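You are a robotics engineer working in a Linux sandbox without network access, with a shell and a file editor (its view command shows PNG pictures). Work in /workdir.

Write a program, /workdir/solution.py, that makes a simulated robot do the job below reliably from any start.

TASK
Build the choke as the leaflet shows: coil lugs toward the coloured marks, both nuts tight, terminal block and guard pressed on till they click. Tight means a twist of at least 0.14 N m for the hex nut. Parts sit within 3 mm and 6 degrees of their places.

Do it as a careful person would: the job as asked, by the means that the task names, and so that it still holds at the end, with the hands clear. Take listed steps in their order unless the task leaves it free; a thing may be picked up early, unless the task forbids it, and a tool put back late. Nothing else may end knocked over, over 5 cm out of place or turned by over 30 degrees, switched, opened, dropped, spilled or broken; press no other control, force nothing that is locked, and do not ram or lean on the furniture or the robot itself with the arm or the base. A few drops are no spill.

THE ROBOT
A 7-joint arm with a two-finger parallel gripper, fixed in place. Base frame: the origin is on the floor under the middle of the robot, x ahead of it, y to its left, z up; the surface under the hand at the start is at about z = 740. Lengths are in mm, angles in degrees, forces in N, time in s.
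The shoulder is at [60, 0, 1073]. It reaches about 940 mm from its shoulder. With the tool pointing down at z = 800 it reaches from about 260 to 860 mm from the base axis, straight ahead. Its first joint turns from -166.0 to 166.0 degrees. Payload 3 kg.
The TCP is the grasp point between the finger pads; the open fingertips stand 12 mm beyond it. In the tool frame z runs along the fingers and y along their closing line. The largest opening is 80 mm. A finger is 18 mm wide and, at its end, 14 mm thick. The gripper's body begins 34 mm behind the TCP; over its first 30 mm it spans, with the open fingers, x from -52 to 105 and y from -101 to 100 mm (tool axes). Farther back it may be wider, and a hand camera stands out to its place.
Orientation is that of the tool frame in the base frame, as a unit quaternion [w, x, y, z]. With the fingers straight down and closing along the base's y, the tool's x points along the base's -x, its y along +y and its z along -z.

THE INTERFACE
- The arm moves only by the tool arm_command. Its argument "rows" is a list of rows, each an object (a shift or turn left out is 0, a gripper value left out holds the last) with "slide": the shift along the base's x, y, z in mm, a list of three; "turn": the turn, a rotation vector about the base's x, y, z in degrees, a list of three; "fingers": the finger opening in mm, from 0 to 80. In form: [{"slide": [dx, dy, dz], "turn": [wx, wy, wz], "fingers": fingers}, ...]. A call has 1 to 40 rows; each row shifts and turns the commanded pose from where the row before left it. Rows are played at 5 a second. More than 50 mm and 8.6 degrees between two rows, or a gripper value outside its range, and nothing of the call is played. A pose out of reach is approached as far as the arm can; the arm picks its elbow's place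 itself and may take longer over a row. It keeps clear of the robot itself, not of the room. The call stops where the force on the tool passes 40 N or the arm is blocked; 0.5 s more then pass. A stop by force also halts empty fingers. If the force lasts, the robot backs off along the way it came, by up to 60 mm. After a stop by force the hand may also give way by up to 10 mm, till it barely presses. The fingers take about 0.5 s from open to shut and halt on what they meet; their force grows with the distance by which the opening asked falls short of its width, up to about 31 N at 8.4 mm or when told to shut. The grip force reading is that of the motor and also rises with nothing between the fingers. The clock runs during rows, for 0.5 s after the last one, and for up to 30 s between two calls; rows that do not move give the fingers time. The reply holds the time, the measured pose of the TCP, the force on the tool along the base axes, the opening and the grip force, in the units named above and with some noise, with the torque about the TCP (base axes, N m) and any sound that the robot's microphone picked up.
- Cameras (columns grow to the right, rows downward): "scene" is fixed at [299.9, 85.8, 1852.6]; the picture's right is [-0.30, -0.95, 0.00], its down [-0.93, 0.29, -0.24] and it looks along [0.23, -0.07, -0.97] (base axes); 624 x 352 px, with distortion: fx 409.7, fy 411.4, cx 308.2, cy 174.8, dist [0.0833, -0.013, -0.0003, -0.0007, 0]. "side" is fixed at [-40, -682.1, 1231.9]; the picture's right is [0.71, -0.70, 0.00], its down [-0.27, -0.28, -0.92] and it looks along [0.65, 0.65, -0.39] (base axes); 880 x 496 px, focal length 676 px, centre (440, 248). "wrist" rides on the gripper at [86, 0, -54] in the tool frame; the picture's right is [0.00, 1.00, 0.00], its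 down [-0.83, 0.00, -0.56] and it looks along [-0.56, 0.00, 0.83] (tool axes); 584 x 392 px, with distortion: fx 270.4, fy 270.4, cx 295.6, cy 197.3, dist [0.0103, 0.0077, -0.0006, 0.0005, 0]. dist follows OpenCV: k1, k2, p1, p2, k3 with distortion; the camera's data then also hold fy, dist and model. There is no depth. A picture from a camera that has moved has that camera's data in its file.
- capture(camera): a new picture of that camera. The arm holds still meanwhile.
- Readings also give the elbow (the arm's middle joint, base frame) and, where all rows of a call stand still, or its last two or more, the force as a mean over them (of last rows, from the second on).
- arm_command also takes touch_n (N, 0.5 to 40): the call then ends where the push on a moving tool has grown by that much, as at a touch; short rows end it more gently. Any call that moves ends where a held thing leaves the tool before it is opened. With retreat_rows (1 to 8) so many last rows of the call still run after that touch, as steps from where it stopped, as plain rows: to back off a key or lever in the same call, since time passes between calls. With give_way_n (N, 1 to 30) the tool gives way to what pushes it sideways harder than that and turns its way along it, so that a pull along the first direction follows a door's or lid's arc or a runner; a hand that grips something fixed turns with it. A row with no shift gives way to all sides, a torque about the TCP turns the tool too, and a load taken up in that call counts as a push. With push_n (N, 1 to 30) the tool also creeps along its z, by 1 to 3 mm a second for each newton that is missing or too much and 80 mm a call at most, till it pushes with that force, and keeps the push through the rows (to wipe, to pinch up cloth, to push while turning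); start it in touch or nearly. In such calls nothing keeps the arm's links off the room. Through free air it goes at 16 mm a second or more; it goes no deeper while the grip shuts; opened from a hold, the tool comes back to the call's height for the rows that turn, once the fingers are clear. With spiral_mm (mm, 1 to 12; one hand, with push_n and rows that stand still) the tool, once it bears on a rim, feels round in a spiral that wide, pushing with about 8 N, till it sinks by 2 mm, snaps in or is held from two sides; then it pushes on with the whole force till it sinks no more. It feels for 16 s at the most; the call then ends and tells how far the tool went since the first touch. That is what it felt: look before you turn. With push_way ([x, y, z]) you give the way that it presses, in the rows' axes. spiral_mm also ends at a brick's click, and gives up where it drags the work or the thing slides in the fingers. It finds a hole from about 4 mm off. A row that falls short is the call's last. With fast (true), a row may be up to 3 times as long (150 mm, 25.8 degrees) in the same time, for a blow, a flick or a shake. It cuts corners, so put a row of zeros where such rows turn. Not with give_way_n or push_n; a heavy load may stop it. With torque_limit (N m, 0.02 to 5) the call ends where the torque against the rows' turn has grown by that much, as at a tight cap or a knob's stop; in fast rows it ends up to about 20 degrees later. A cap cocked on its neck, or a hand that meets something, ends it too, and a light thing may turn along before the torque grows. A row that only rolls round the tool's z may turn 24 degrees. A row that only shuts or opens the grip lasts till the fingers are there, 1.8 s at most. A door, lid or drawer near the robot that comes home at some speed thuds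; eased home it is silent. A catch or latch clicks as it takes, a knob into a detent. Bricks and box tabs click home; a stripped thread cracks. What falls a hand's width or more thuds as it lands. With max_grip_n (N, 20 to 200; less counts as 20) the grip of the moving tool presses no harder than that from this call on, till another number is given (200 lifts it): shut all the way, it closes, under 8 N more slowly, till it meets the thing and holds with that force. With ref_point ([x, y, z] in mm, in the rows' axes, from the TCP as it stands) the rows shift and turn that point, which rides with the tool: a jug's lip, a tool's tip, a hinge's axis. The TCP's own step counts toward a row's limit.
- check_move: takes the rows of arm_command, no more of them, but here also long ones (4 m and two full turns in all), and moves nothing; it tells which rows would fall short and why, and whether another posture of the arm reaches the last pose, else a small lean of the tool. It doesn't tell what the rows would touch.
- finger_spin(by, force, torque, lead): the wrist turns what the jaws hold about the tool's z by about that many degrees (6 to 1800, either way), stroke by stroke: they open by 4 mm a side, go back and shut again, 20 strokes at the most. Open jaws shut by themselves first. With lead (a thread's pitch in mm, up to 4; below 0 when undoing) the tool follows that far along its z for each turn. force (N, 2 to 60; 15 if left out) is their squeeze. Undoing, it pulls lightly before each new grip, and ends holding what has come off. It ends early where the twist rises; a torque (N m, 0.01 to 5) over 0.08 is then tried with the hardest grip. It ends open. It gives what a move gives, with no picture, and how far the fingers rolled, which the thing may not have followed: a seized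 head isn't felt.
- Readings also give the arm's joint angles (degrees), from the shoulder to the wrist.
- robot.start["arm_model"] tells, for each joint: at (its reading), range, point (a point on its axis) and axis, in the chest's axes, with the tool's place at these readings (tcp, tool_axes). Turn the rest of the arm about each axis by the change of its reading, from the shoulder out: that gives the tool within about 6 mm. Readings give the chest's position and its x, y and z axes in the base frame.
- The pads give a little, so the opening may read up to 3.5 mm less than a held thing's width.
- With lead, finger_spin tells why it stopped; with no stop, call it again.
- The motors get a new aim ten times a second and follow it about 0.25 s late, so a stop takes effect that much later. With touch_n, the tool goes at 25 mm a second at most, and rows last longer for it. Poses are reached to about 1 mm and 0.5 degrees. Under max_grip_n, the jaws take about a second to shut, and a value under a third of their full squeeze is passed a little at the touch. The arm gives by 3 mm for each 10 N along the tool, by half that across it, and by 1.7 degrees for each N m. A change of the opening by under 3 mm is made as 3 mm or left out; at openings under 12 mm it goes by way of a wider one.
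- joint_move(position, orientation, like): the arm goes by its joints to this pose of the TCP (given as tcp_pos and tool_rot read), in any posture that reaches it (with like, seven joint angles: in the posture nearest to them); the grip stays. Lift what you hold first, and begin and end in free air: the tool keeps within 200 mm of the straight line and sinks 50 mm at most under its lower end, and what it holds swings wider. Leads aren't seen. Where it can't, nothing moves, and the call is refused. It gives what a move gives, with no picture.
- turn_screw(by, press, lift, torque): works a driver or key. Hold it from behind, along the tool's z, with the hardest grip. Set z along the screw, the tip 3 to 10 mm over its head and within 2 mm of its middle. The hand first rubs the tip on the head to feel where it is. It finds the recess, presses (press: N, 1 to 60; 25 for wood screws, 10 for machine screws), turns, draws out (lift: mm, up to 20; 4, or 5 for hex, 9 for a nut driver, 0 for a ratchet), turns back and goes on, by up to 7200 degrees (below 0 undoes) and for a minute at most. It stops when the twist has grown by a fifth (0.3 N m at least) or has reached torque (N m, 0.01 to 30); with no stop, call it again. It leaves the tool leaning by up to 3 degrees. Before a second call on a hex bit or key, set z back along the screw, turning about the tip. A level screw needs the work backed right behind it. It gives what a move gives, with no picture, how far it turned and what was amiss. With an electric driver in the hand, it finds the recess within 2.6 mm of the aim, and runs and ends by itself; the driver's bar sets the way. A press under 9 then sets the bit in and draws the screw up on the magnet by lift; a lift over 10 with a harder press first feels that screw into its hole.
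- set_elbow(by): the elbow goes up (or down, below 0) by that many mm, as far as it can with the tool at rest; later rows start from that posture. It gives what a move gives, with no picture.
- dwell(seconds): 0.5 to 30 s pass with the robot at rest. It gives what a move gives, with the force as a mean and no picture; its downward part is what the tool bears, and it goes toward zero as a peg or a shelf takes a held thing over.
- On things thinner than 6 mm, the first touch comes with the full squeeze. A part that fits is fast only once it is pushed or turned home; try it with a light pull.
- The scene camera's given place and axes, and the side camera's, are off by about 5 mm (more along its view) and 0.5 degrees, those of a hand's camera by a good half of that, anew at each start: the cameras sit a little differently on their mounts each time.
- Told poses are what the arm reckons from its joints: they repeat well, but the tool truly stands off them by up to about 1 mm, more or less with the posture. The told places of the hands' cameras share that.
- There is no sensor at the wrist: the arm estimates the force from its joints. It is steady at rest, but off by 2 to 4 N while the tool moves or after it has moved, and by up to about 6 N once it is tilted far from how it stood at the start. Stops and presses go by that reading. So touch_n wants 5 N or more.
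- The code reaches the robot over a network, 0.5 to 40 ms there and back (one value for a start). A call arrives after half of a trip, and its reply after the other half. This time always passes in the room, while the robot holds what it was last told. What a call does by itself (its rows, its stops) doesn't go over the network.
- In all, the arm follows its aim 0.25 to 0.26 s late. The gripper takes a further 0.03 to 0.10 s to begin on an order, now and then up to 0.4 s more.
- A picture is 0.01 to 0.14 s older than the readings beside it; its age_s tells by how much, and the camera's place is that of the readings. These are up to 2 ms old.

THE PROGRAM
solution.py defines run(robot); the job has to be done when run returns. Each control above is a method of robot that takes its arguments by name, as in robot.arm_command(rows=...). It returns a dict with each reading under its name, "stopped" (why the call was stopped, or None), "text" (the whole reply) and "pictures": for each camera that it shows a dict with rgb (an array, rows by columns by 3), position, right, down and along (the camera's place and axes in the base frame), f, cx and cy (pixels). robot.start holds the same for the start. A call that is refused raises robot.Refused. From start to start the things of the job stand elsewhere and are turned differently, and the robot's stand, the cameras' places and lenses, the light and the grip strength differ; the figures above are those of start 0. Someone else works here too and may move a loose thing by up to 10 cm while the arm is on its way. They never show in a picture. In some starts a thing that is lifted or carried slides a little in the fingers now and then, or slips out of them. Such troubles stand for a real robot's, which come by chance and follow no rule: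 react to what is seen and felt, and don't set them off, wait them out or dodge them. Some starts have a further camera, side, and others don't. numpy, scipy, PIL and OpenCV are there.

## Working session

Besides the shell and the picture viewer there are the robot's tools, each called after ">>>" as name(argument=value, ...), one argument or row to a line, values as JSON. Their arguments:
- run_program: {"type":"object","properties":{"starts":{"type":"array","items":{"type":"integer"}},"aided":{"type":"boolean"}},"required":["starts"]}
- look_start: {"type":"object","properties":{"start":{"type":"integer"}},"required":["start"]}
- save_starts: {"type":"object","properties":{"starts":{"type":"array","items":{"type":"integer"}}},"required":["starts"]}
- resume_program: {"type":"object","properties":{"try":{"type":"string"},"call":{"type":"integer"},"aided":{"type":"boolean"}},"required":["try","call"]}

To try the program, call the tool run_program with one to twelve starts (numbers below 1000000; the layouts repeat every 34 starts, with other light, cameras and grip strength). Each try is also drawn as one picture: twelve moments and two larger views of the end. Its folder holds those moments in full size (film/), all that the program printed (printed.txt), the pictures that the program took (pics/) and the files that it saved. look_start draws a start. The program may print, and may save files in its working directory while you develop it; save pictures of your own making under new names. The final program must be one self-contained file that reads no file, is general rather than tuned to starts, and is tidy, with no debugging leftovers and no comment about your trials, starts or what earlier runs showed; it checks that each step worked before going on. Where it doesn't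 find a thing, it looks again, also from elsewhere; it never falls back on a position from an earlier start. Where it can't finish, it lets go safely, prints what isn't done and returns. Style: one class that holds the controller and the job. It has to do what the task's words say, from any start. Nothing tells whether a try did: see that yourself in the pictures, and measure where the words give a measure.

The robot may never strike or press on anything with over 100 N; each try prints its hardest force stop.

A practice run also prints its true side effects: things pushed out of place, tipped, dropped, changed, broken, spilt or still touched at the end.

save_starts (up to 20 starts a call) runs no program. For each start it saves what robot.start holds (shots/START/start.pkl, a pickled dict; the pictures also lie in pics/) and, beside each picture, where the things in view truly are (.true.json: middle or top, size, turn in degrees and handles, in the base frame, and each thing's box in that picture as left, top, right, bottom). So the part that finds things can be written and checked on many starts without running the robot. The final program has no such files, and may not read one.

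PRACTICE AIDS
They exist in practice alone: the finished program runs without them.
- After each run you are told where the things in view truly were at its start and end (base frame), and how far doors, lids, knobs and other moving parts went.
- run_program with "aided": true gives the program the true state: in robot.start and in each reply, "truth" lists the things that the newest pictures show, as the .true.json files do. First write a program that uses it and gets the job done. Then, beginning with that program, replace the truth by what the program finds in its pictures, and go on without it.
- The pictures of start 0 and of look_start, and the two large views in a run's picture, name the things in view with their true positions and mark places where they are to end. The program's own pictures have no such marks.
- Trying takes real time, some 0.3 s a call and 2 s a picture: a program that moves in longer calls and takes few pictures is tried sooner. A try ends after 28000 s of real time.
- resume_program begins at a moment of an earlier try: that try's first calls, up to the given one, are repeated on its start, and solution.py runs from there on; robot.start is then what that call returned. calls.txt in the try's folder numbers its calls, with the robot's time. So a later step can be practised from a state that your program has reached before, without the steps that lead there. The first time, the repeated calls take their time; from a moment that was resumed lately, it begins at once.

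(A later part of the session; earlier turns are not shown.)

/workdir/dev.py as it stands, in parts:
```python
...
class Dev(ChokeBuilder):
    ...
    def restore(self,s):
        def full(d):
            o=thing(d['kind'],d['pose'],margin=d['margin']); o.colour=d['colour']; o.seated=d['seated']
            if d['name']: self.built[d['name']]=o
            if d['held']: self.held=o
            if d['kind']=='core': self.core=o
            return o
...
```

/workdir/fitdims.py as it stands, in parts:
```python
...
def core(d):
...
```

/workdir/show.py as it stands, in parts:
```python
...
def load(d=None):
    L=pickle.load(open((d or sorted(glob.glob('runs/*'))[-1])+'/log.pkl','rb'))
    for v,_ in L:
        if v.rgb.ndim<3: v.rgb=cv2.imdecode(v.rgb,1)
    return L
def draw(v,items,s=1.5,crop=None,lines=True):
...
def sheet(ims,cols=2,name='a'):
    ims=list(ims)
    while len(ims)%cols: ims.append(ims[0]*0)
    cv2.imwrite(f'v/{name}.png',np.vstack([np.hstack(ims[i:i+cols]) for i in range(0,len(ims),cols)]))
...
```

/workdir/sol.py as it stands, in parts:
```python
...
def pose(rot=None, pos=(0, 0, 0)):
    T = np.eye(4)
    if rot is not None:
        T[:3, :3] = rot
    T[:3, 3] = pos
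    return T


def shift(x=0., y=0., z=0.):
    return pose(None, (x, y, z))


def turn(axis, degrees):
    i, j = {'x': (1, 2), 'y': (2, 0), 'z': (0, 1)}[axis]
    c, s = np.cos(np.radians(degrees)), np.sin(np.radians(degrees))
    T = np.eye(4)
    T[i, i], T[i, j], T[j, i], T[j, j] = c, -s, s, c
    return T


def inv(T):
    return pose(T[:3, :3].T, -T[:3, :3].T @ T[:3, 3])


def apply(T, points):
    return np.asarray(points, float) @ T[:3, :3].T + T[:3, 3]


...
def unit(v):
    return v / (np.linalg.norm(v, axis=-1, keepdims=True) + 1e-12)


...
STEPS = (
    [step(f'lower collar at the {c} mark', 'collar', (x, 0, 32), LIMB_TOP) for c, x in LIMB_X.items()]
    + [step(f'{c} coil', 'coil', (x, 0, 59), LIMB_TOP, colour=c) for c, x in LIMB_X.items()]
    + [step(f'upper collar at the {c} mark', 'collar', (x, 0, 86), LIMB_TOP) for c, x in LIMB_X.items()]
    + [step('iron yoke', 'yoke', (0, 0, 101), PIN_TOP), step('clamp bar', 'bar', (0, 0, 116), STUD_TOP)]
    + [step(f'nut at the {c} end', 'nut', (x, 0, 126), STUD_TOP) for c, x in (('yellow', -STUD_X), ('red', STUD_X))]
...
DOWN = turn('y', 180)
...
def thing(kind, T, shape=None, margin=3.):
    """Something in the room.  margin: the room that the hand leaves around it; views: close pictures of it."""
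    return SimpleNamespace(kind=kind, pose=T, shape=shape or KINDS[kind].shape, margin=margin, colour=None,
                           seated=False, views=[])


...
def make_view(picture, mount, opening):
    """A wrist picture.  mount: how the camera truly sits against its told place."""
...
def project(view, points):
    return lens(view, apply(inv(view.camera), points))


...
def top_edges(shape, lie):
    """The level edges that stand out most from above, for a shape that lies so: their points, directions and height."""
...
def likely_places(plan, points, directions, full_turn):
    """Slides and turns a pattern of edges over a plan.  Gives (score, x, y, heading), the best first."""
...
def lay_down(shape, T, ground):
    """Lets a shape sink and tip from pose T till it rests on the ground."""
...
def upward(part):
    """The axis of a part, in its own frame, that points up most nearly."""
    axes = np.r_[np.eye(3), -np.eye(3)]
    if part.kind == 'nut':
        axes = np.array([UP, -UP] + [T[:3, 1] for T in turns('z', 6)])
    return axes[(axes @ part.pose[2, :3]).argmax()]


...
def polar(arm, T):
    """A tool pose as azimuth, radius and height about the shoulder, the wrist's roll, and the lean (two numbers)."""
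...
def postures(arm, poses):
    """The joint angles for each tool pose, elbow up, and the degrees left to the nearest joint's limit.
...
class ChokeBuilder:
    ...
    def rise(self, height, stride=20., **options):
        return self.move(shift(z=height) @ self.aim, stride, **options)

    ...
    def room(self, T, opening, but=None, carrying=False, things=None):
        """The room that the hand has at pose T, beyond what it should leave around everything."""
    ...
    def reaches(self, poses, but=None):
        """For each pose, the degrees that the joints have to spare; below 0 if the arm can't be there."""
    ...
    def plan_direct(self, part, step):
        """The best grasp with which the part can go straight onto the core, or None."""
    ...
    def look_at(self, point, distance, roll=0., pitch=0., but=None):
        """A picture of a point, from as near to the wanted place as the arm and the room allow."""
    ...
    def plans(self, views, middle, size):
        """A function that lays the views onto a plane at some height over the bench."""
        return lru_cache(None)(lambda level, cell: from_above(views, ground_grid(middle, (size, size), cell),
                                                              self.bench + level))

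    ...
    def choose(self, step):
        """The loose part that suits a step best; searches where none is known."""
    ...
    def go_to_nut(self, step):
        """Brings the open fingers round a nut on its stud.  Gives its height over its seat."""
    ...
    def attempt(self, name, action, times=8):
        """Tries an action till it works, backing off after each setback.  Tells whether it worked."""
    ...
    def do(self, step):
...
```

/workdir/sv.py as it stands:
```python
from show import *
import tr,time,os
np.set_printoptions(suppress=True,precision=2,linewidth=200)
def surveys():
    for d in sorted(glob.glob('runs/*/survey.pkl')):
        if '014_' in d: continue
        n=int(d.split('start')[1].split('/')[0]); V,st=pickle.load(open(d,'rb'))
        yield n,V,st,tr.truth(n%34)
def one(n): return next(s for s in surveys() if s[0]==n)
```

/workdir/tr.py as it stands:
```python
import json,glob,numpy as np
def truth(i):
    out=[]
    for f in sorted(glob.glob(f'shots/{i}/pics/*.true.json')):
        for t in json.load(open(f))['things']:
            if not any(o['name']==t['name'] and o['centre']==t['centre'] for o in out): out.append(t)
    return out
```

```bash
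cd /workdir && grep -B8 -A10 -E 'stop .*(40|passed|blocked|force on the tool (is|was|pass))' runs/016_start32/notes.txt | grep -v 'as much as' | head -0; grep -n 'stop ' runs/016_start32/notes.txt | grep -v 'as much as' | cut -c1-330; grep -E 'direct|move |found|SETBACK|gone' runs/016_start32/notes.txt | cut -c1-110 | sed -E 's/  +/ /g' | head -75
```

```text
112:295 c183 v50 cpu22 stop stopped in row 1: the force on the tool passed its limit at 40 N (the readings are from after the stop); the commanded pose is now the measured one [590.8  66.9 780.3] (-0.60 0.30 2.40) (-23.10 32.80 27.00 127.10 -32.70 26.90 -131.70)
216:596 c380 v103 cpu37 stop stopped in row 3: it sank and bears again, or is held from two sides; the commanded pose is now the measured one [487.5  71.2 880. ] (0.10 -0.30 -4.10) (0.40 1.80 9.40 149.70 -8.40 29.40 108.40)
247:652 c420 v112 cpu39 stop stopped in row 3: it sank and bears again, or is held from two sides; the commanded pose is now the measured one [489.3 174.7 882.1] (0.30 0.20 1.00) (12.90 5.60 9.00 144.10 -1.30 31.10 -7.20)
3 c2 v0 cpu1 found core None [491.39 66.34 740. 0. -0. -90.01] 0.56 0.13
24 c22 v10 cpu2 found long board None [ 471.14 -246.4 740.02 0. -0. 4.22] 0.43 0.60
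24 c22 v10 cpu2 found short board None [465.19 364.46 740.01 0. -0. 0. ] 0.37 0.46
24 c22 v10 cpu3 found leaflet None [721.23 98.44 740. -0. -0. -97.34] 0.38 0.33
24 c22 v10 cpu4 found spanner None [ 341.75 -254.41 748.01 -0. 0. 93.69] 0.40 0.26
44 c32 v15 cpu5 found coil green [297.29 290.69 768.78 -0.96 -10.25 21.17] 0.81 1.28
44 c32 v15 cpu5 found coil red [591.01 67.33 763.07 -0.8 0.02 71.82] 0.87 1.37
44 c32 v15 cpu5 found coil yellow [384.16 368.13 771.31 0.98 -2.11 75.38] 0.79 1.01
44 c32 v15 cpu6 found collar None [380.46 579.22 744.79 0.41 -0.07 11.19] 0.76 1.10
44 c32 v15 cpu6 found collar None [348.36 183.6 744.55 0.21 0.09 78.42] 0.73 1.07
44 c32 v15 cpu6 found collar None [631.12 348.56 748.76 14.47 0.3 174.03] 0.70 0.99
44 c32 v15 cpu6 found collar None [470.49 244.72 752.58 0.02 0.41 147.23] 0.70 0.98
44 c32 v15 cpu6 found collar None [584.71 510.82 751.32 -9.1 4.62 53.79] 0.64 0.80
44 c32 v15 cpu6 found collar None [304.16 455.42 751.69 -11.03 -11.08 87.96] 0.74 1.02
44 c32 v15 cpu8 found bar None [ 616.63 -292.59 752.41 0.86 -0.13 9.09] 0.83 1.24
44 c32 v15 cpu9 found yoke None [ 659.73 -227.21 756.54 0.42 4.63 3.07] 0.69 0.91
44 c32 v15 cpu9 found block None [380.06 71.41 747.27 0.38 -1.23 105.92] 0.60 0.84
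44 c32 v15 cpu10 found guard None [ 410.76 -396.71 752.94 4.51 -8.96 138.06] 0.76 1.00
44 c32 v15 cpu10 found nut None [409.26 -4.87 745.65 -2.33 1.02 29.34] 0.70 0.93
44 c32 v15 cpu10 found nut None [ 477.96 -371.22 753.97 -1.34 0.8 20.03] 0.76 1.04
53 c34 v16 cpu11 direct (52 0 66 3.17)
92 c60 v22 cpu12 direct None
92 c60 v22 cpu12 move collar None
95 c62 v23 cpu13 move coil (48 10 62 [0. 0. 1.] [ 34.48 538.9 787.91 55.52 -8.24 5.66])
118 c76 v25 cpu14 direct (52 10 66 2.89)
166 c103 v31 cpu16 direct (52 0 66 4.30)
206 c126 v37 cpu18 direct (59 0 73 0.48)
247 c152 v43 cpu20 direct (59 0 73 0.62)
284 c177 v49 cpu21 direct None
284 c177 v49 cpu21 move coil (48 0 62 [0. 0. 1.] [ 41.05 509.48 787.96 148.95 0. -0. ])
321 c197 v54 cpu24 found coil None [ 422.19 73.92 745.29 -104.47 12.65 -136.07] 0.50 0.14
354 c221 v66 cpu26 gone coil [425.93 62.39 767.02]
354 c221 v66 cpu30 found coil red [590.65 67.69 762.64 -0.81 -0.12 71.7 ] 0.82 1.27
364 c223 v67 cpu31 direct None
364 c223 v67 cpu32 move coil (48 0 62 [0. 0. 1.] [ 41.05 509.48 787.96 -31.05 0. -0. ])
387 c237 v69 cpu32 direct (59 0 73 1.25)
433 c266 v75 cpu33 direct (52 0 66 0.16)
469 c291 v81 cpu34 direct (52 0 66 0.00)
501 c313 v87 cpu35 direct (52 10 66 1.60)
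533 c337 v93 cpu36 direct (24 0 38 0.00)
564 c360 v99 cpu37 direct (24 0 38 0.00)
596 c380 v103 cpu37 SETBACK the bar caught on its way down
624 c402 v108 cpu38 direct (13 0 27 3.59)
727 c474 v122 cpu39 direct None
727 c474 v122 cpu40 move nut (13 -25 27 [0. 0. 1.] [-24.84 497.78 763.47 104.84 24.17 6.4 ])
752 c488 v124 cpu41 direct (13 0 27 3.89)
913 c622 v146 cpu44 direct None
913 c622 v146 cpu44 move block None
913 c622 v146 cpu44 SETBACK the block lies so that the hand cannot take it
920 c627 v147 cpu44 direct None
920 c627 v147 cpu44 move block None
920 c627 v147 cpu44 SETBACK the block lies so that the hand cannot take it
926 c632 v148 cpu45 direct None
926 c632 v148 cpu45 move block None
926 c632 v148 cpu45 SETBACK the block lies so that the hand cannot take it
932 c637 v149 cpu45 direct None
932 c637 v149 cpu45 move block None
932 c637 v149 cpu45 SETBACK the block lies so that the hand cannot take it
938 c642 v150 cpu45 direct None
938 c642 v150 cpu46 move block None
938 c642 v150 cpu46 SETBACK the block lies so that the hand cannot take it
944 c647 v151 cpu46 direct None
944 c647 v151 cpu46 move block None
944 c647 v151 cpu46 SETBACK the block lies so that the hand cannot take it
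951 c652 v152 cpu46 direct None
951 c652 v152 cpu46 move block None
951 c652 v152 cpu46 SETBACK the block lies so that the hand cannot take it
957 c657 v153 cpu47 direct None
957 c657 v153 cpu47 move block None
957 c657 v153 cpu47 SETBACK the block lies so that the hand cannot take it
```

View /workdir/runs/016_start32/film.png

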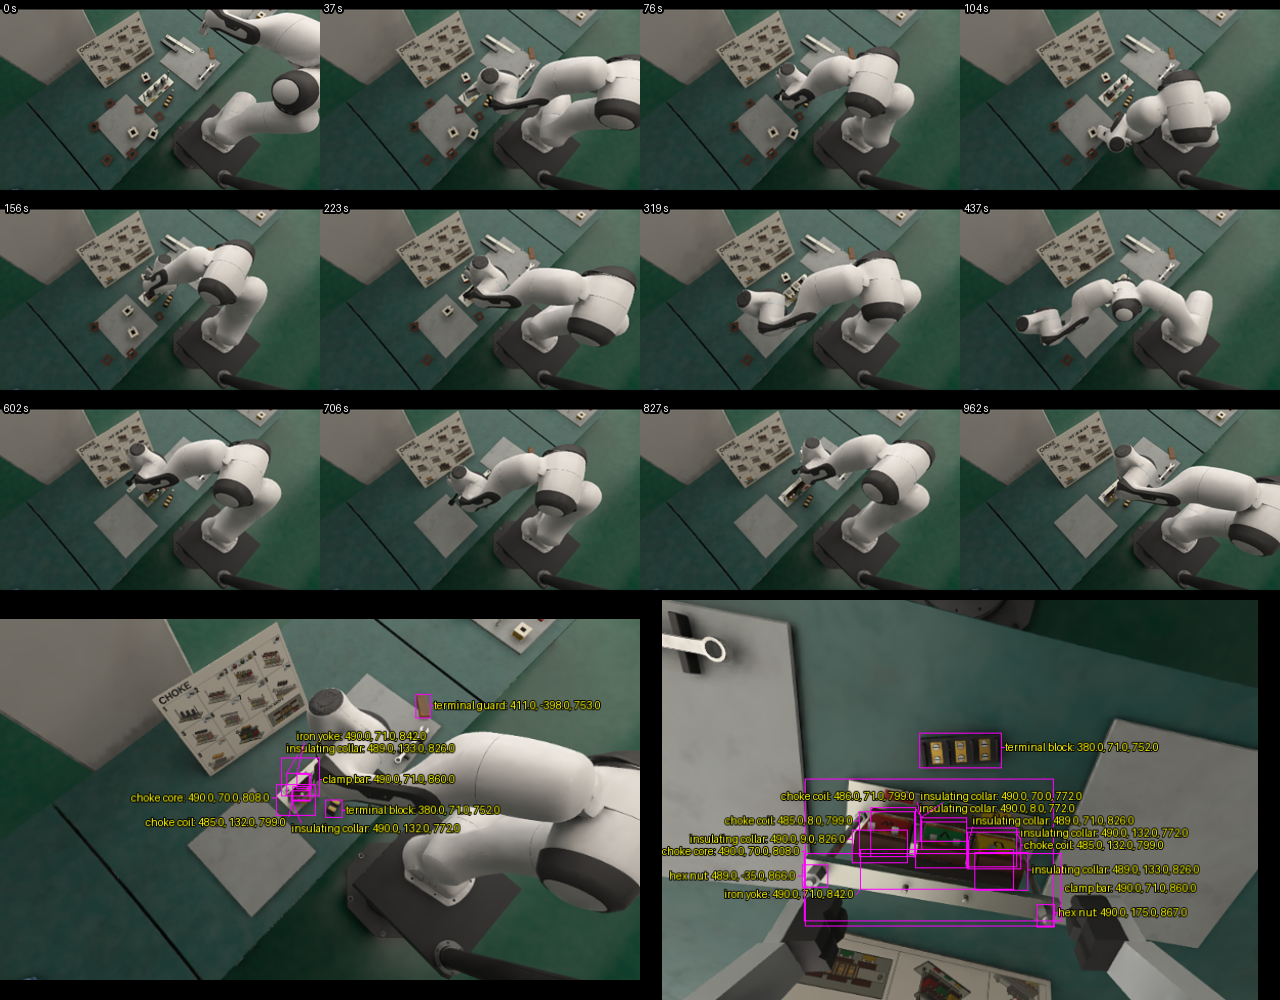

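```bash
cd /workdir && sed -n 106,122p runs/016_start32/notes.txt | cut -c1-200 | sed -E 's/  +/ /g'; sed -n 178,186p runs/016_start32/calls.txt | cut -c1-260; python - <<'EOF'
from show import *
L=load('runs/016_start32')
sheet([draw(*L[i]) for i in (49,50,51,54)])
EOF
```

```text
279 c175 v48 cpu20 seated [-0.13 0.17 -0.21 -0.46 -0.53 -0.9 ] 0.94 0.94
279 c175 v48 cpu20 STEP red coil
284 c177 v49 cpu21 inspect coil red [-0.39 0.21 0.49 0.53 -0.35 -0.04] ((1.00 0.45) (1.00 0.51) (0.22 0.11) (-1.00 0.23) (-0.01 0.13) (-0.01 0.19) (0.04 0.11))
284 c177 v49 cpu21 direct None
284 c177 v49 cpu21 move coil (48 0 62 [0. 0. 1.] [ 41.05 509.48 787.96 148.95 0. -0. ])
291 c179 v50 cpu22 before grasp [-0.05 -0.5 -0.56 -0.09 -0.14 -0.08] 0.83
295 c183 v50 cpu22 stop stopped in row 1: the force on the tool passed its limit at 40 N (the readings are from after the stop); the commanded pose is now the measured one [590.8 66.9 780.3] (-0.60 0
295 c183 v50 cpu22 grip 47.80 [-0.29 0.07 0.29 0.15 0.26 -0.12]
312 c191 v51 cpu22 inspect coil None [ 0.25 -0.62 -0.17 0.92 -1.78 0.61] ((1.00 -0.17))
321 c197 v54 cpu24 found coil None [ 422.19 73.92 745.29 -104.47 12.65 -136.07] 0.50 0.14
327 c199 v55 cpu25 inspect coil green [21.89 7.03 9.52 7.94 69.77 -4.61] ((0.23 -0.04) (1.00 0.11))
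354 c221 v66 cpu26 gone coil [425.93 62.39 767.02]
354 c221 v66 cpu30 found coil red [590.65 67.69 762.64 -0.81 -0.12 71.7 ] 0.82 1.27
364 c223 v67 cpu31 inspect coil red [-0.71 0.42 1.11 0.59 -0.31 -0.09] ((1.00 0.44) (1.00 0.51) (-0.01 0.17) (-1.00 0.23) (0.01 0.16) (-0.01 0.15))
364 c223 v67 cpu31 direct None
364 c223 v67 cpu32 move coil (48 0 62 [0. 0. 1.] [ 41.05 509.48 787.96 -31.05 0. -0. ])
368 c225 v68 cpu32 before grasp [ 0.19 -0.53 -0.55 -0.01 0.09 -0.02] 0.86
178 290.6 s arm_command
179 290.7 s capture
180 292.1 s arm_command
181 293.1 s arm_command
182 294.6 s arm_command
183 295.4 s arm_command
184 297.2 s arm_command
185 301.6 s arm_command
186 302.9 s arm_command
```

View /workdir/v/a.png

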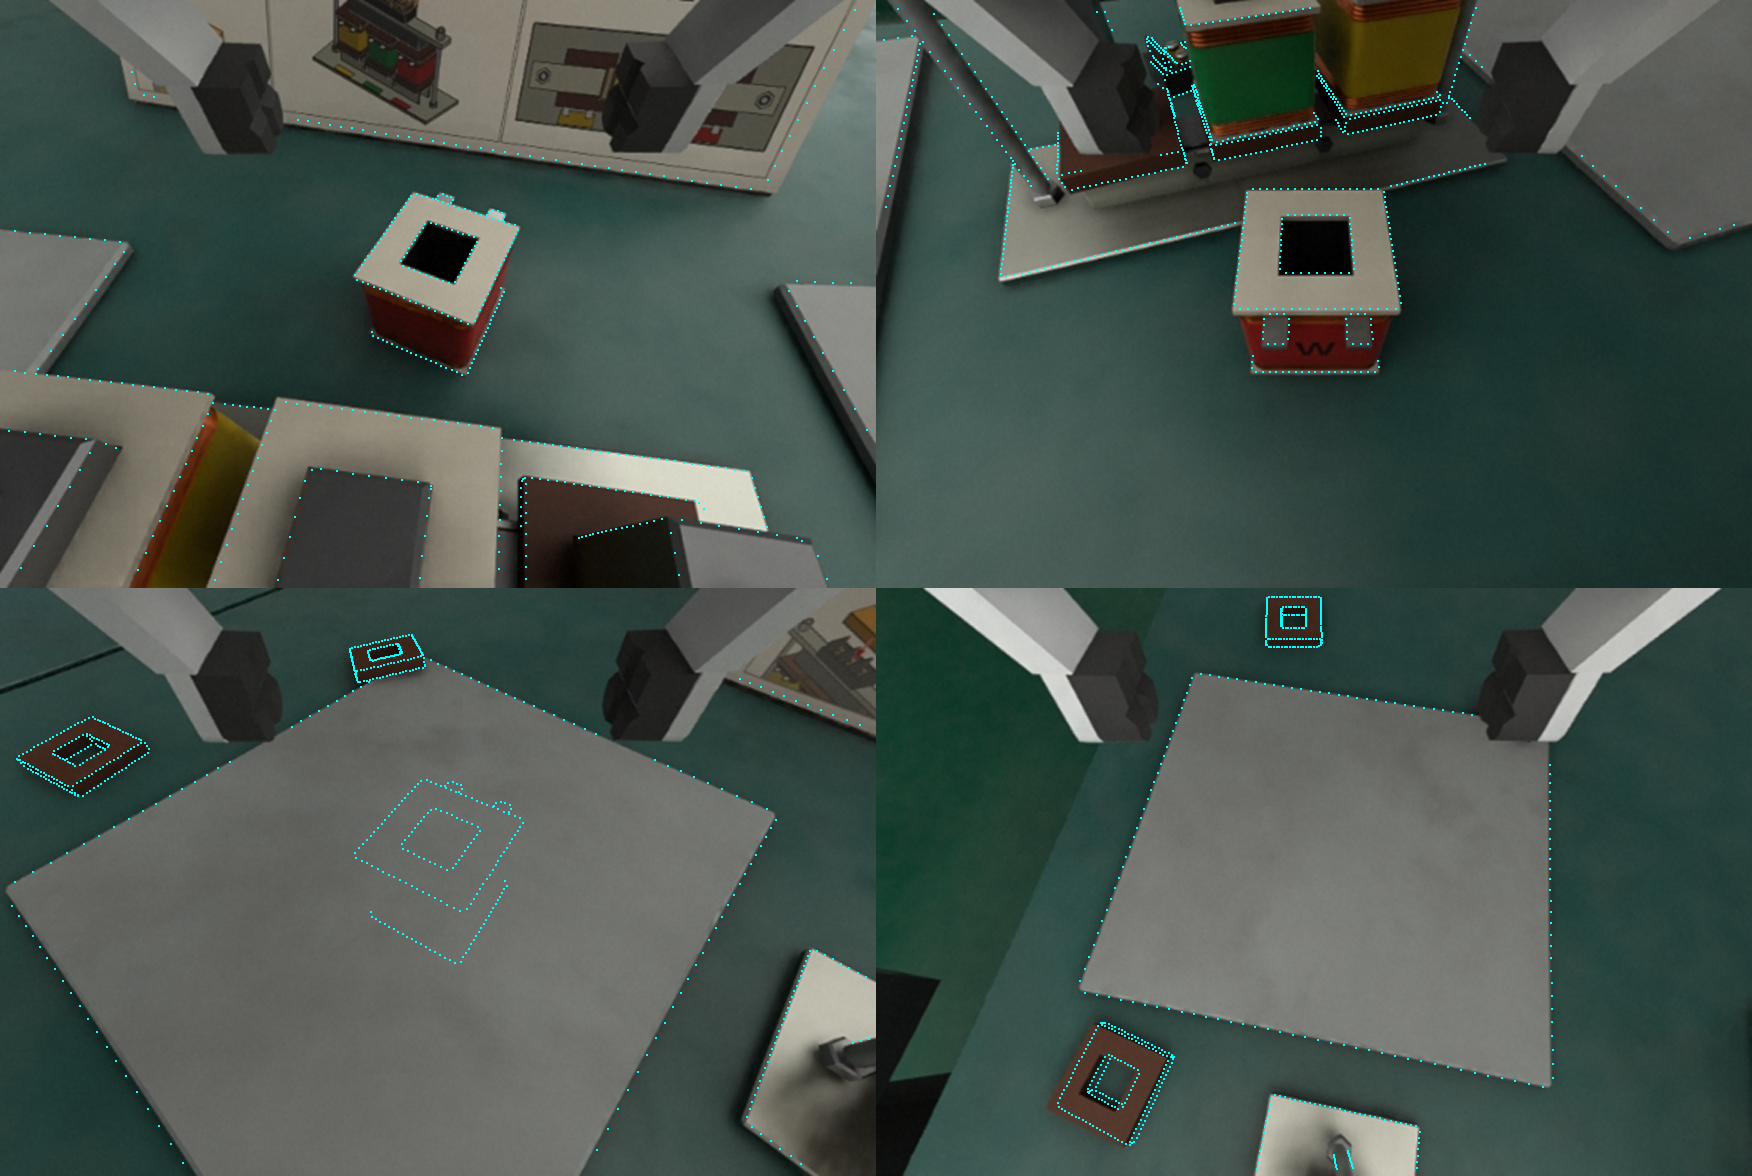

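```bash
cd /workdir && cat > dry.py <<'EOF'
"""Dry run of the planner on recorded worlds, without vision or physics."""
import sys,pickle,glob,time,io,contextlib
import sol,dev
from sol import *
class Fake:
    class Refused(Exception): pass
    def __init__(s,start): s.start=start; s.n=0; s.rows=0
class Dry(dev.Dev):
    verbose=False
    def note(self,*w):
        if w[0] in('direct','move','SETBACK','STEP','push') or self.verbose:
            self.lines.append(' '.join(map(dev.fmt,w)))
    def follow(self,path,opening=None,**o):
        if path: self.aim=self.tool=path[-1]; self.robot.rows+=len(path)+2.5
        if opening is not None: self.opening=opening or self.want
        self.reply=dict(self.reply,grasp_force=31.,heard='snap',stopped=None)
        return True
    def snap(self):
        if self.held: self.held.pose=self.tool@inv(self.grasp)
        return None
    def take(self,part,g): self.want=g.width-.5; return super().take(part,g)
    def measure(self,kind,T,views,but=None):
        o=thing(kind,T); o.share=o.proof=.8; return o
    def inspect(self,part):
        self.look_at(part.pose[:3,3],160+part.shape.radius/2,but=part); part.views=[None]; return part
    def forget_moved(self,views): return []
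    def look_in_hand(self,view): pass
    def settle(self,goal): self.follow([goal])
    def insert(self,step,home,lift): self.follow([shift(z=lift)@home]); self.clicked=True
    def fasten(self,step): self.see_nut=lambda *a,**k:0; self.rise(40); self.go_to_nut(step); self.rise(40)
    def start_afresh(self): pass
    def search(self,kind=None): raise RuntimeError('search '+kind)
sol.fit=lambda shape,T,*a,**k: SimpleNamespace(pose=T,share=.8,proof=100.)
START=pickle.load(open('shots/0/start.pkl','rb'))
def make(state):
    b=Dry(Fake(START)); b.lines=[]; b.states={}; b.log=[]; b.want=0; b.restore(state); b.tool=b.aim; return b
def world(n):
    fs=sorted(glob.glob(f'v/state{n}.pkl'))
    if fs: return pickle.load(open(fs[0],'rb'))
    W=[dict(kind=k,pose=T,colour=c,margin=2. if k=='core' else m,seated=False,name=None,held=False) for k,T,c,m in pickle.load(open(f'v/world{n}.pkl','rb'))]
    return dict(ground=[d for d in W if 'board' in d['kind']],things=[d for d in W if 'board' not in d['kind']],aim=shift(400,0,1050)@DOWN,mount=np.eye(4),grey=0,grasp=None,width=None)
def state_at(d,call): return next(s for k,s in pickle.load(open(f'runs/{d}/states.pkl','rb')).items() if k[1]==call)
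def dry(n,state=None):
    b=make(state or world(n)); t=time.process_time(); bad=[]
    for st in STEPS:
        if st.name in b.built: continue
        with contextlib.redirect_stdout(io.StringIO()): ok=b.attempt(st.name,lambda:b.do(st),2)
        if not ok:
            bad.append(st.name+': '+b.lines[-1][8:]); P=[o for o in b.things if o.kind==st.kind and not o.seated and o.colour==st.colour]
            o=b.held or (P[0] if P else thing(st.kind,np.eye(4)))
            if not P and not b.held: b.things.append(o)
            else: bad[-1]+=f' r={np.hypot(o.pose[0,3]-60,o.pose[1,3]):.0f} in core {(inv(b.core.pose)@o.pose)[:3,3].round()} up {upward(o)}'
            b.held=None; o.pose=b.core.pose@st.seat; o.seated=True; o.margin=.3; b.built[st.name]=o
    mv=[l.split()[1]+'('+l.split()[2][1:]+','+l.split()[3]+')' if l[0]=='m' else 'push' for l in b.lines if l.startswith(('move','push')) and 'None' not in l]
    return b,f"{n}: cpu {time.process_time()-t:.0f} motion {b.robot.rows/5:.0f}s setbacks {sum(l.startswith('SETB') for l in b.lines)} {' '.join(mv)}"+''.join('\n    FAIL '+x for x in bad)
if __name__=='__main__':
    from multiprocessing import Pool
    ns=[int(a) for a in sys.argv[1].split(',')] if sys.argv[1]!='all' else sorted({int(''.join(filter(str.isdigit,f))) for f in glob.glob('v/world*.pkl')+glob.glob('v/state*.pkl')})
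    def one(n):
        b,s=dry(n); return s+('\n'+'\n'.join(b.lines) if len(sys.argv)>2 else '')
    for s in Pool(2).imap(one,ns): print(s,flush=True)
EOF
cat > keep.py <<'EOF'
import glob,pickle,os
for f in sorted(glob.glob('runs/*/states.pkl')):
    S=pickle.load(open(f,'rb')); n=int(f.split('start')[1].split('/')[0])%34
    for k,s in list(S.items())[:1]:
        if k[0].startswith('lower collar at the yellow') and len(s['things'])==18 and len(s['ground'])==2 and not os.path.exists(f'v/state{n}.pkl'): pickle.dump(s,open(f'v/state{n}.pkl','wb'))
EOF
python keep.py; rm v/world4.pkl v/world13.pkl; export OMP_NUM_THREADS=1 OPENBLAS_NUM_THREADS=1; python dry.py all; python - <<'EOF'
from dry import *
b=make(state_at('016_start14',270)); print(polar(b.arm,b.aim))
st=STEPS[7]; part=b.choose(st); print(part.pose[:3,3],polar(b.arm,part.pose)[:3]); b.inspect(part); g=b.plan_direct(part,st)
print(polar(b.arm,b.aim)); 
for d in (0,55,75,100):
    T=part.pose@g.G@shift(z=-d); print(d,polar(b.arm,T),b.room(T,80),b.reaches([T]),postures(b.arm,[T])[0])
EOF
```

```text
0: cpu 9 motion 454s setbacks 0 collar(50,0)
1: cpu 9 motion 364s setbacks 4 
    FAIL iron yoke: the yoke lies so that the hand cannot take it r=696 in core [ 93. 174.  11.] up [0. 0. 1.]
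    FAIL clamp bar: there is no clear way for the arm r=751 in core [480. -21.  11.] up [0. 0. 1.]
8: cpu 10 motion 523s setbacks 0 collar(52,-25) collar(50,0) yoke(22,32) yoke(24,-62) guard(33,10)
Still running in the background as job /tmp/bash_jobs.1000/4ddba865bed1 (pid 4269).
```

```bash
cd /workdir && python - <<'EOF'
from show import *
L=load('runs/016_start32')
def dr(i):
    v,items=L[i]; nxt=[t for t in L[i+1][1] if t[2]]
    return draw(v,[t for t in items if t[2]],s=2)[:600,300:870]
sheet([dr(i) for i in (101,102,103)],3)
EOF
```

```text
(no output)
```

View /workdir/v/a.png

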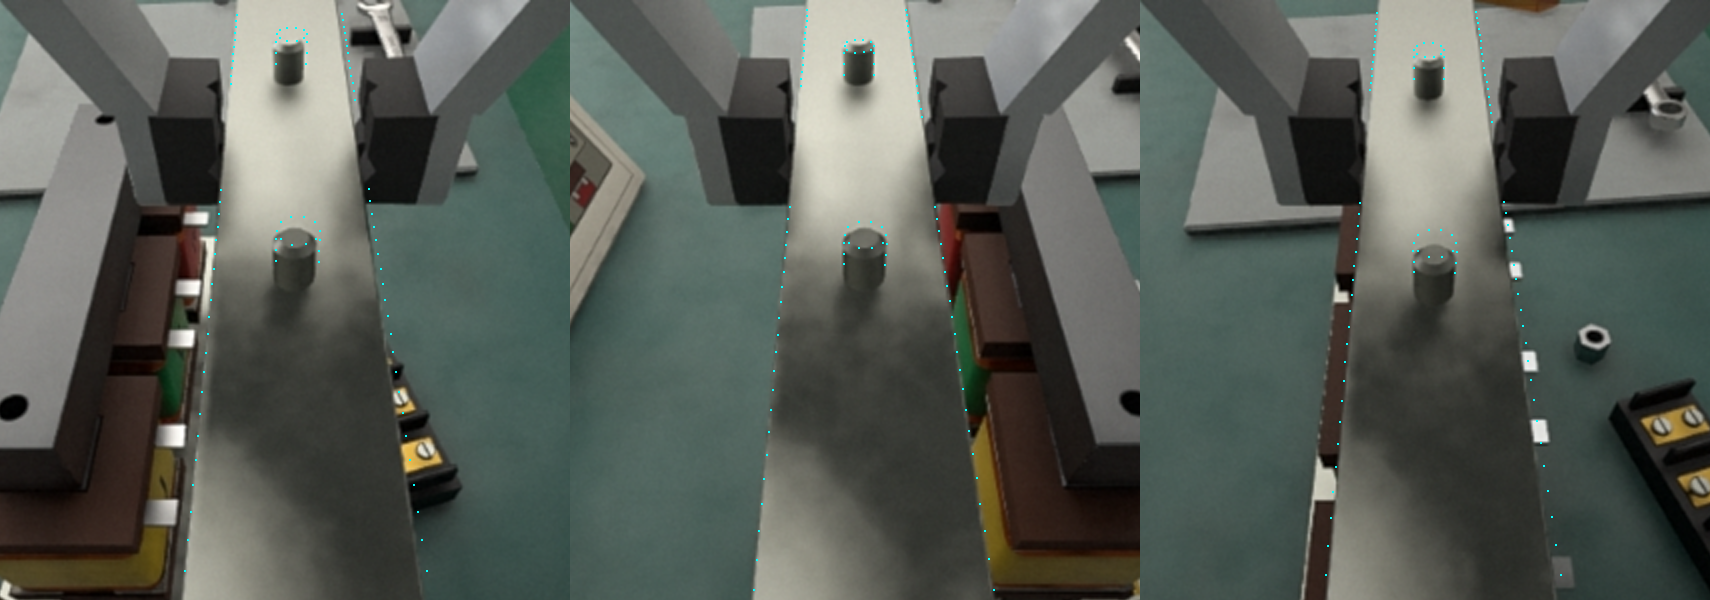

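```bash
cd /workdir && kill -- -$(cat /tmp/bash_jobs.1000/4ddba865bed1/pid); cat /tmp/bash_jobs.1000/4ddba865bed1/stdout; export OMP_NUM_THREADS=1 OPENBLAS_NUM_THREADS=1; timeout 100 python - <<'EOF'
from dry import *
b=make(state_at('016_start14',270)); print(polar(b.arm,b.aim))
st=STEPS[7]; part=b.choose(st); print(part.pose[:3,3],polar(b.arm,part.pose)[:3]); b.inspect(part); g=b.plan_direct(part,st)
print(polar(b.arm,b.aim)); 
for d in (0,55,75,100):
    T=part.pose@g.G@shift(z=-d); print(d,polar(b.arm,T),b.room(T,80),b.reaches([T]),postures(b.arm,[T])[0])
EOF
timeout 100 python - <<'EOF'
from dry import *
import faulthandler; faulthandler.dump_traceback_later(40,exit=True)
print(dry(14)[1])
EOF
```

```text
0: cpu 9 motion 454s setbacks 0 collar(50,0)
1: cpu 9 motion 364s setbacks 4 
    FAIL iron yoke: the yoke lies so that the hand cannot take it r=696 in core [ 93. 174.  11.] up [0. 0. 1.]
    FAIL clamp bar: there is no clear way for the arm r=751 in core [480. -21.  11.] up [0. 0. 1.]
8: cpu 10 motion 523s setbacks 0 collar(52,-25) collar(50,0) yoke(22,32) yoke(24,-62) guard(33,10)
[ 18.69 278.71 937.    -0.01   0.01  24.  ]
[291.2   79.65 749.65] [ 19.   244.63 749.65]
[ 19.   268.76 840.51   0.     0.    24.  ]
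0 [ 19.19 243.52 759.65  97.22 -11.7   -7.17] 0.17712440994980982 [9.76] [[  13.19   13.47   -2.21  163.91 -121.49   11.76   15.92]]
55 [ 21.88 236.97 813.08  94.53 -12.02  -6.61] 22.0 [-2.1] [[  5.42  -5.35   4.55 176.1  -88.94   9.93 -18.28]]
75 [ 22.9  234.72 832.51  93.51 -12.14  -6.4 ] 22.0 [-10.] [[ 11.46 -16.66   2.42 177.   -63.18  11.49 -40.61]]
100 [ 24.19 232.01 856.8   92.22 -12.28  -6.12] 22.0 [-10.] [[ 25.84 -37.41  -2.46 177.   -34.19  24.92 -61.74]]Timeout (0:00:40)!
Thread 0x00007fa0bf2d2780 (most recent call first):
  File "/workdir/sol.py", line 677 in forward
  File "/workdir/sol.py", line 708 in postures
  File "/workdir/sol.py", line 880 in reaches
  File "/workdir/sol.py", line 953 in way_on
  File "/workdir/sol.py", line 967 in plan_direct
  File "/workdir/sol.py", line 1015 in of_use
  File "/workdir/sol.py", line 1008 in plan_set_down
  File "/workdir/sol.py", line 1035 in plan_move
  File "/workdir/sol.py", line 1376 in make_way
  File "/workdir/sol.py", line 1361 in fetch
  File "/workdir/sol.py", line 1634 in do
  File "/workdir/dev.py", line 18 in do
  File "/workdir/dry.py", line 47 in <lambda>
  File "/workdir/sol.py", line 1621 in attempt
  File "/workdir/dry.py", line 47 in dry
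  File "<stdin>", line 3 in <module>
```

```bash
cd /workdir && cat > mkworld.py <<'EOF'
from sv import *
OFF={'core':shift(z=-68),'coil':shift(y=4.5),'bar':shift(z=-3.5),'block':shift(z=-5.5),'nut':turn('z',30)}
class R: pass
class B(ChokeBuilder):
    def note(self,*w): pass
ims=[]
for n in range(34):
    st=pickle.load(open(f'shots/{n}/start.pkl','rb')); T=tr.truth(n)
    r=R(); r.start=st; b=B(r)
    V=[make_view(st['pictures'][c],np.eye(4),80) for c in st['pictures'] if c!='wrist']
    for v in V: v.tool=shift(0,0,9000)
    t=next(t for t in T if t['name'].endswith('core')); C=shift(*t['centre'])@turn('z',t['yaw'])@OFF['core']
    sol=sys.modules['sol']; sol.free_pixels=lambda v: np.full(v.size[::-1],255,np.uint8)
    plan=b.plans(V[:1],C[:3,3],1400); out=[]
    for k in FURNITURE[:3]:
        spec=KINDS[k]; pts,dirs,lev=top_edges(spec.shape,np.eye(4)); best=None
        for sc,x,y,a in likely_places(plan(8,4),pts,dirs,180)[:60]:
            P=shift(x,y,740)@turn('z',a)
            if k=='leaflet' and P[:2,1]@(x,y)<0: P=P@turn('z',180)
            d=gap(P,C); side=np.cross(C[:3,3],P[:3,3])[2]
            if not({'long board':side<0 and 250<d<400,'short board':side>0 and 250<d<420,'leaflet':190<d<330 and P[:2,1]@unit(P[:2,3]-C[:2,3])>.8}[k]): continue
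            f=fit(spec.shape,P,V[:1],(4,2.5,1.5),(30,30,.05,.01,.01,10))
            if best is None or f.share+sc>best[0]: best=(f.share+sc,f.pose)
        if best: out.append((k,best[1],None,8. if k=='leaflet' else .6))
    G=b.ground+[thing(k,P) for k,P,_,_ in out[:2]]
    L=out[0][1]; L=L if L[:2,0]@L[:2,3]>0 else L@turn('z',180)
    out.append(('spanner',L@shift(-130,0,8)@turn('z',90),None,3.))
    cols=iter(LIMB_X)
    for t in T:
        k=t['name'].split()[-1]
        if k=='board': continue
        P=shift(*t['centre'])@turn('z',t['yaw'])
        if t['tilt']>60: P=P@turn('x',90)
        P=P@OFF.get(k,np.eye(4))
        if k!='core': P=lay_down(KINDS[k].shape,P,G)
        out.append((k,P,next(cols) if k=='coil' else None,3.))
    if not os.path.exists(f'v/world{n}.pkl'): pickle.dump(out,open(f'v/world{n}.pkl','wb'))
    im=V[0].rgb[:,:,::-1].copy()
    for k,P,_,_ in out[:4]:
        for p in project(V[0],apply(P,KINDS[k].shape.points)).round().astype(int): cv2.circle(im,tuple(map(int,p)),1,(255,0,255),-1)
    c=project(V[0],C[None,:3,3])[0].astype(int); im=cv2.copyMakeBorder(im,300,300,300,300,0)[c[1]+300-150:c[1]+300+150,c[0]+300-190:c[0]+300+190]
    im=cv2.resize(im,None,fx=.6,fy=.6,interpolation=cv2.INTER_AREA); cv2.putText(im,str(n),(3,15),0,.5,(0,255,255),1); ims.append(im)
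    if len(out)!=20: print(n,[o[0] for o in out[:4]],len(out))
sheet(ims,7)
print(b.arm.range.T)
EOF
timeout 550 python mkworld.py
```

```text
20 ['long board', 'short board', 'leaflet', 'spanner'] 19
[[-164.  -99. -164.    6. -164.  -33. -209.]
 [ 164.   99.  164.  174.  164.  179.  119.]]
```

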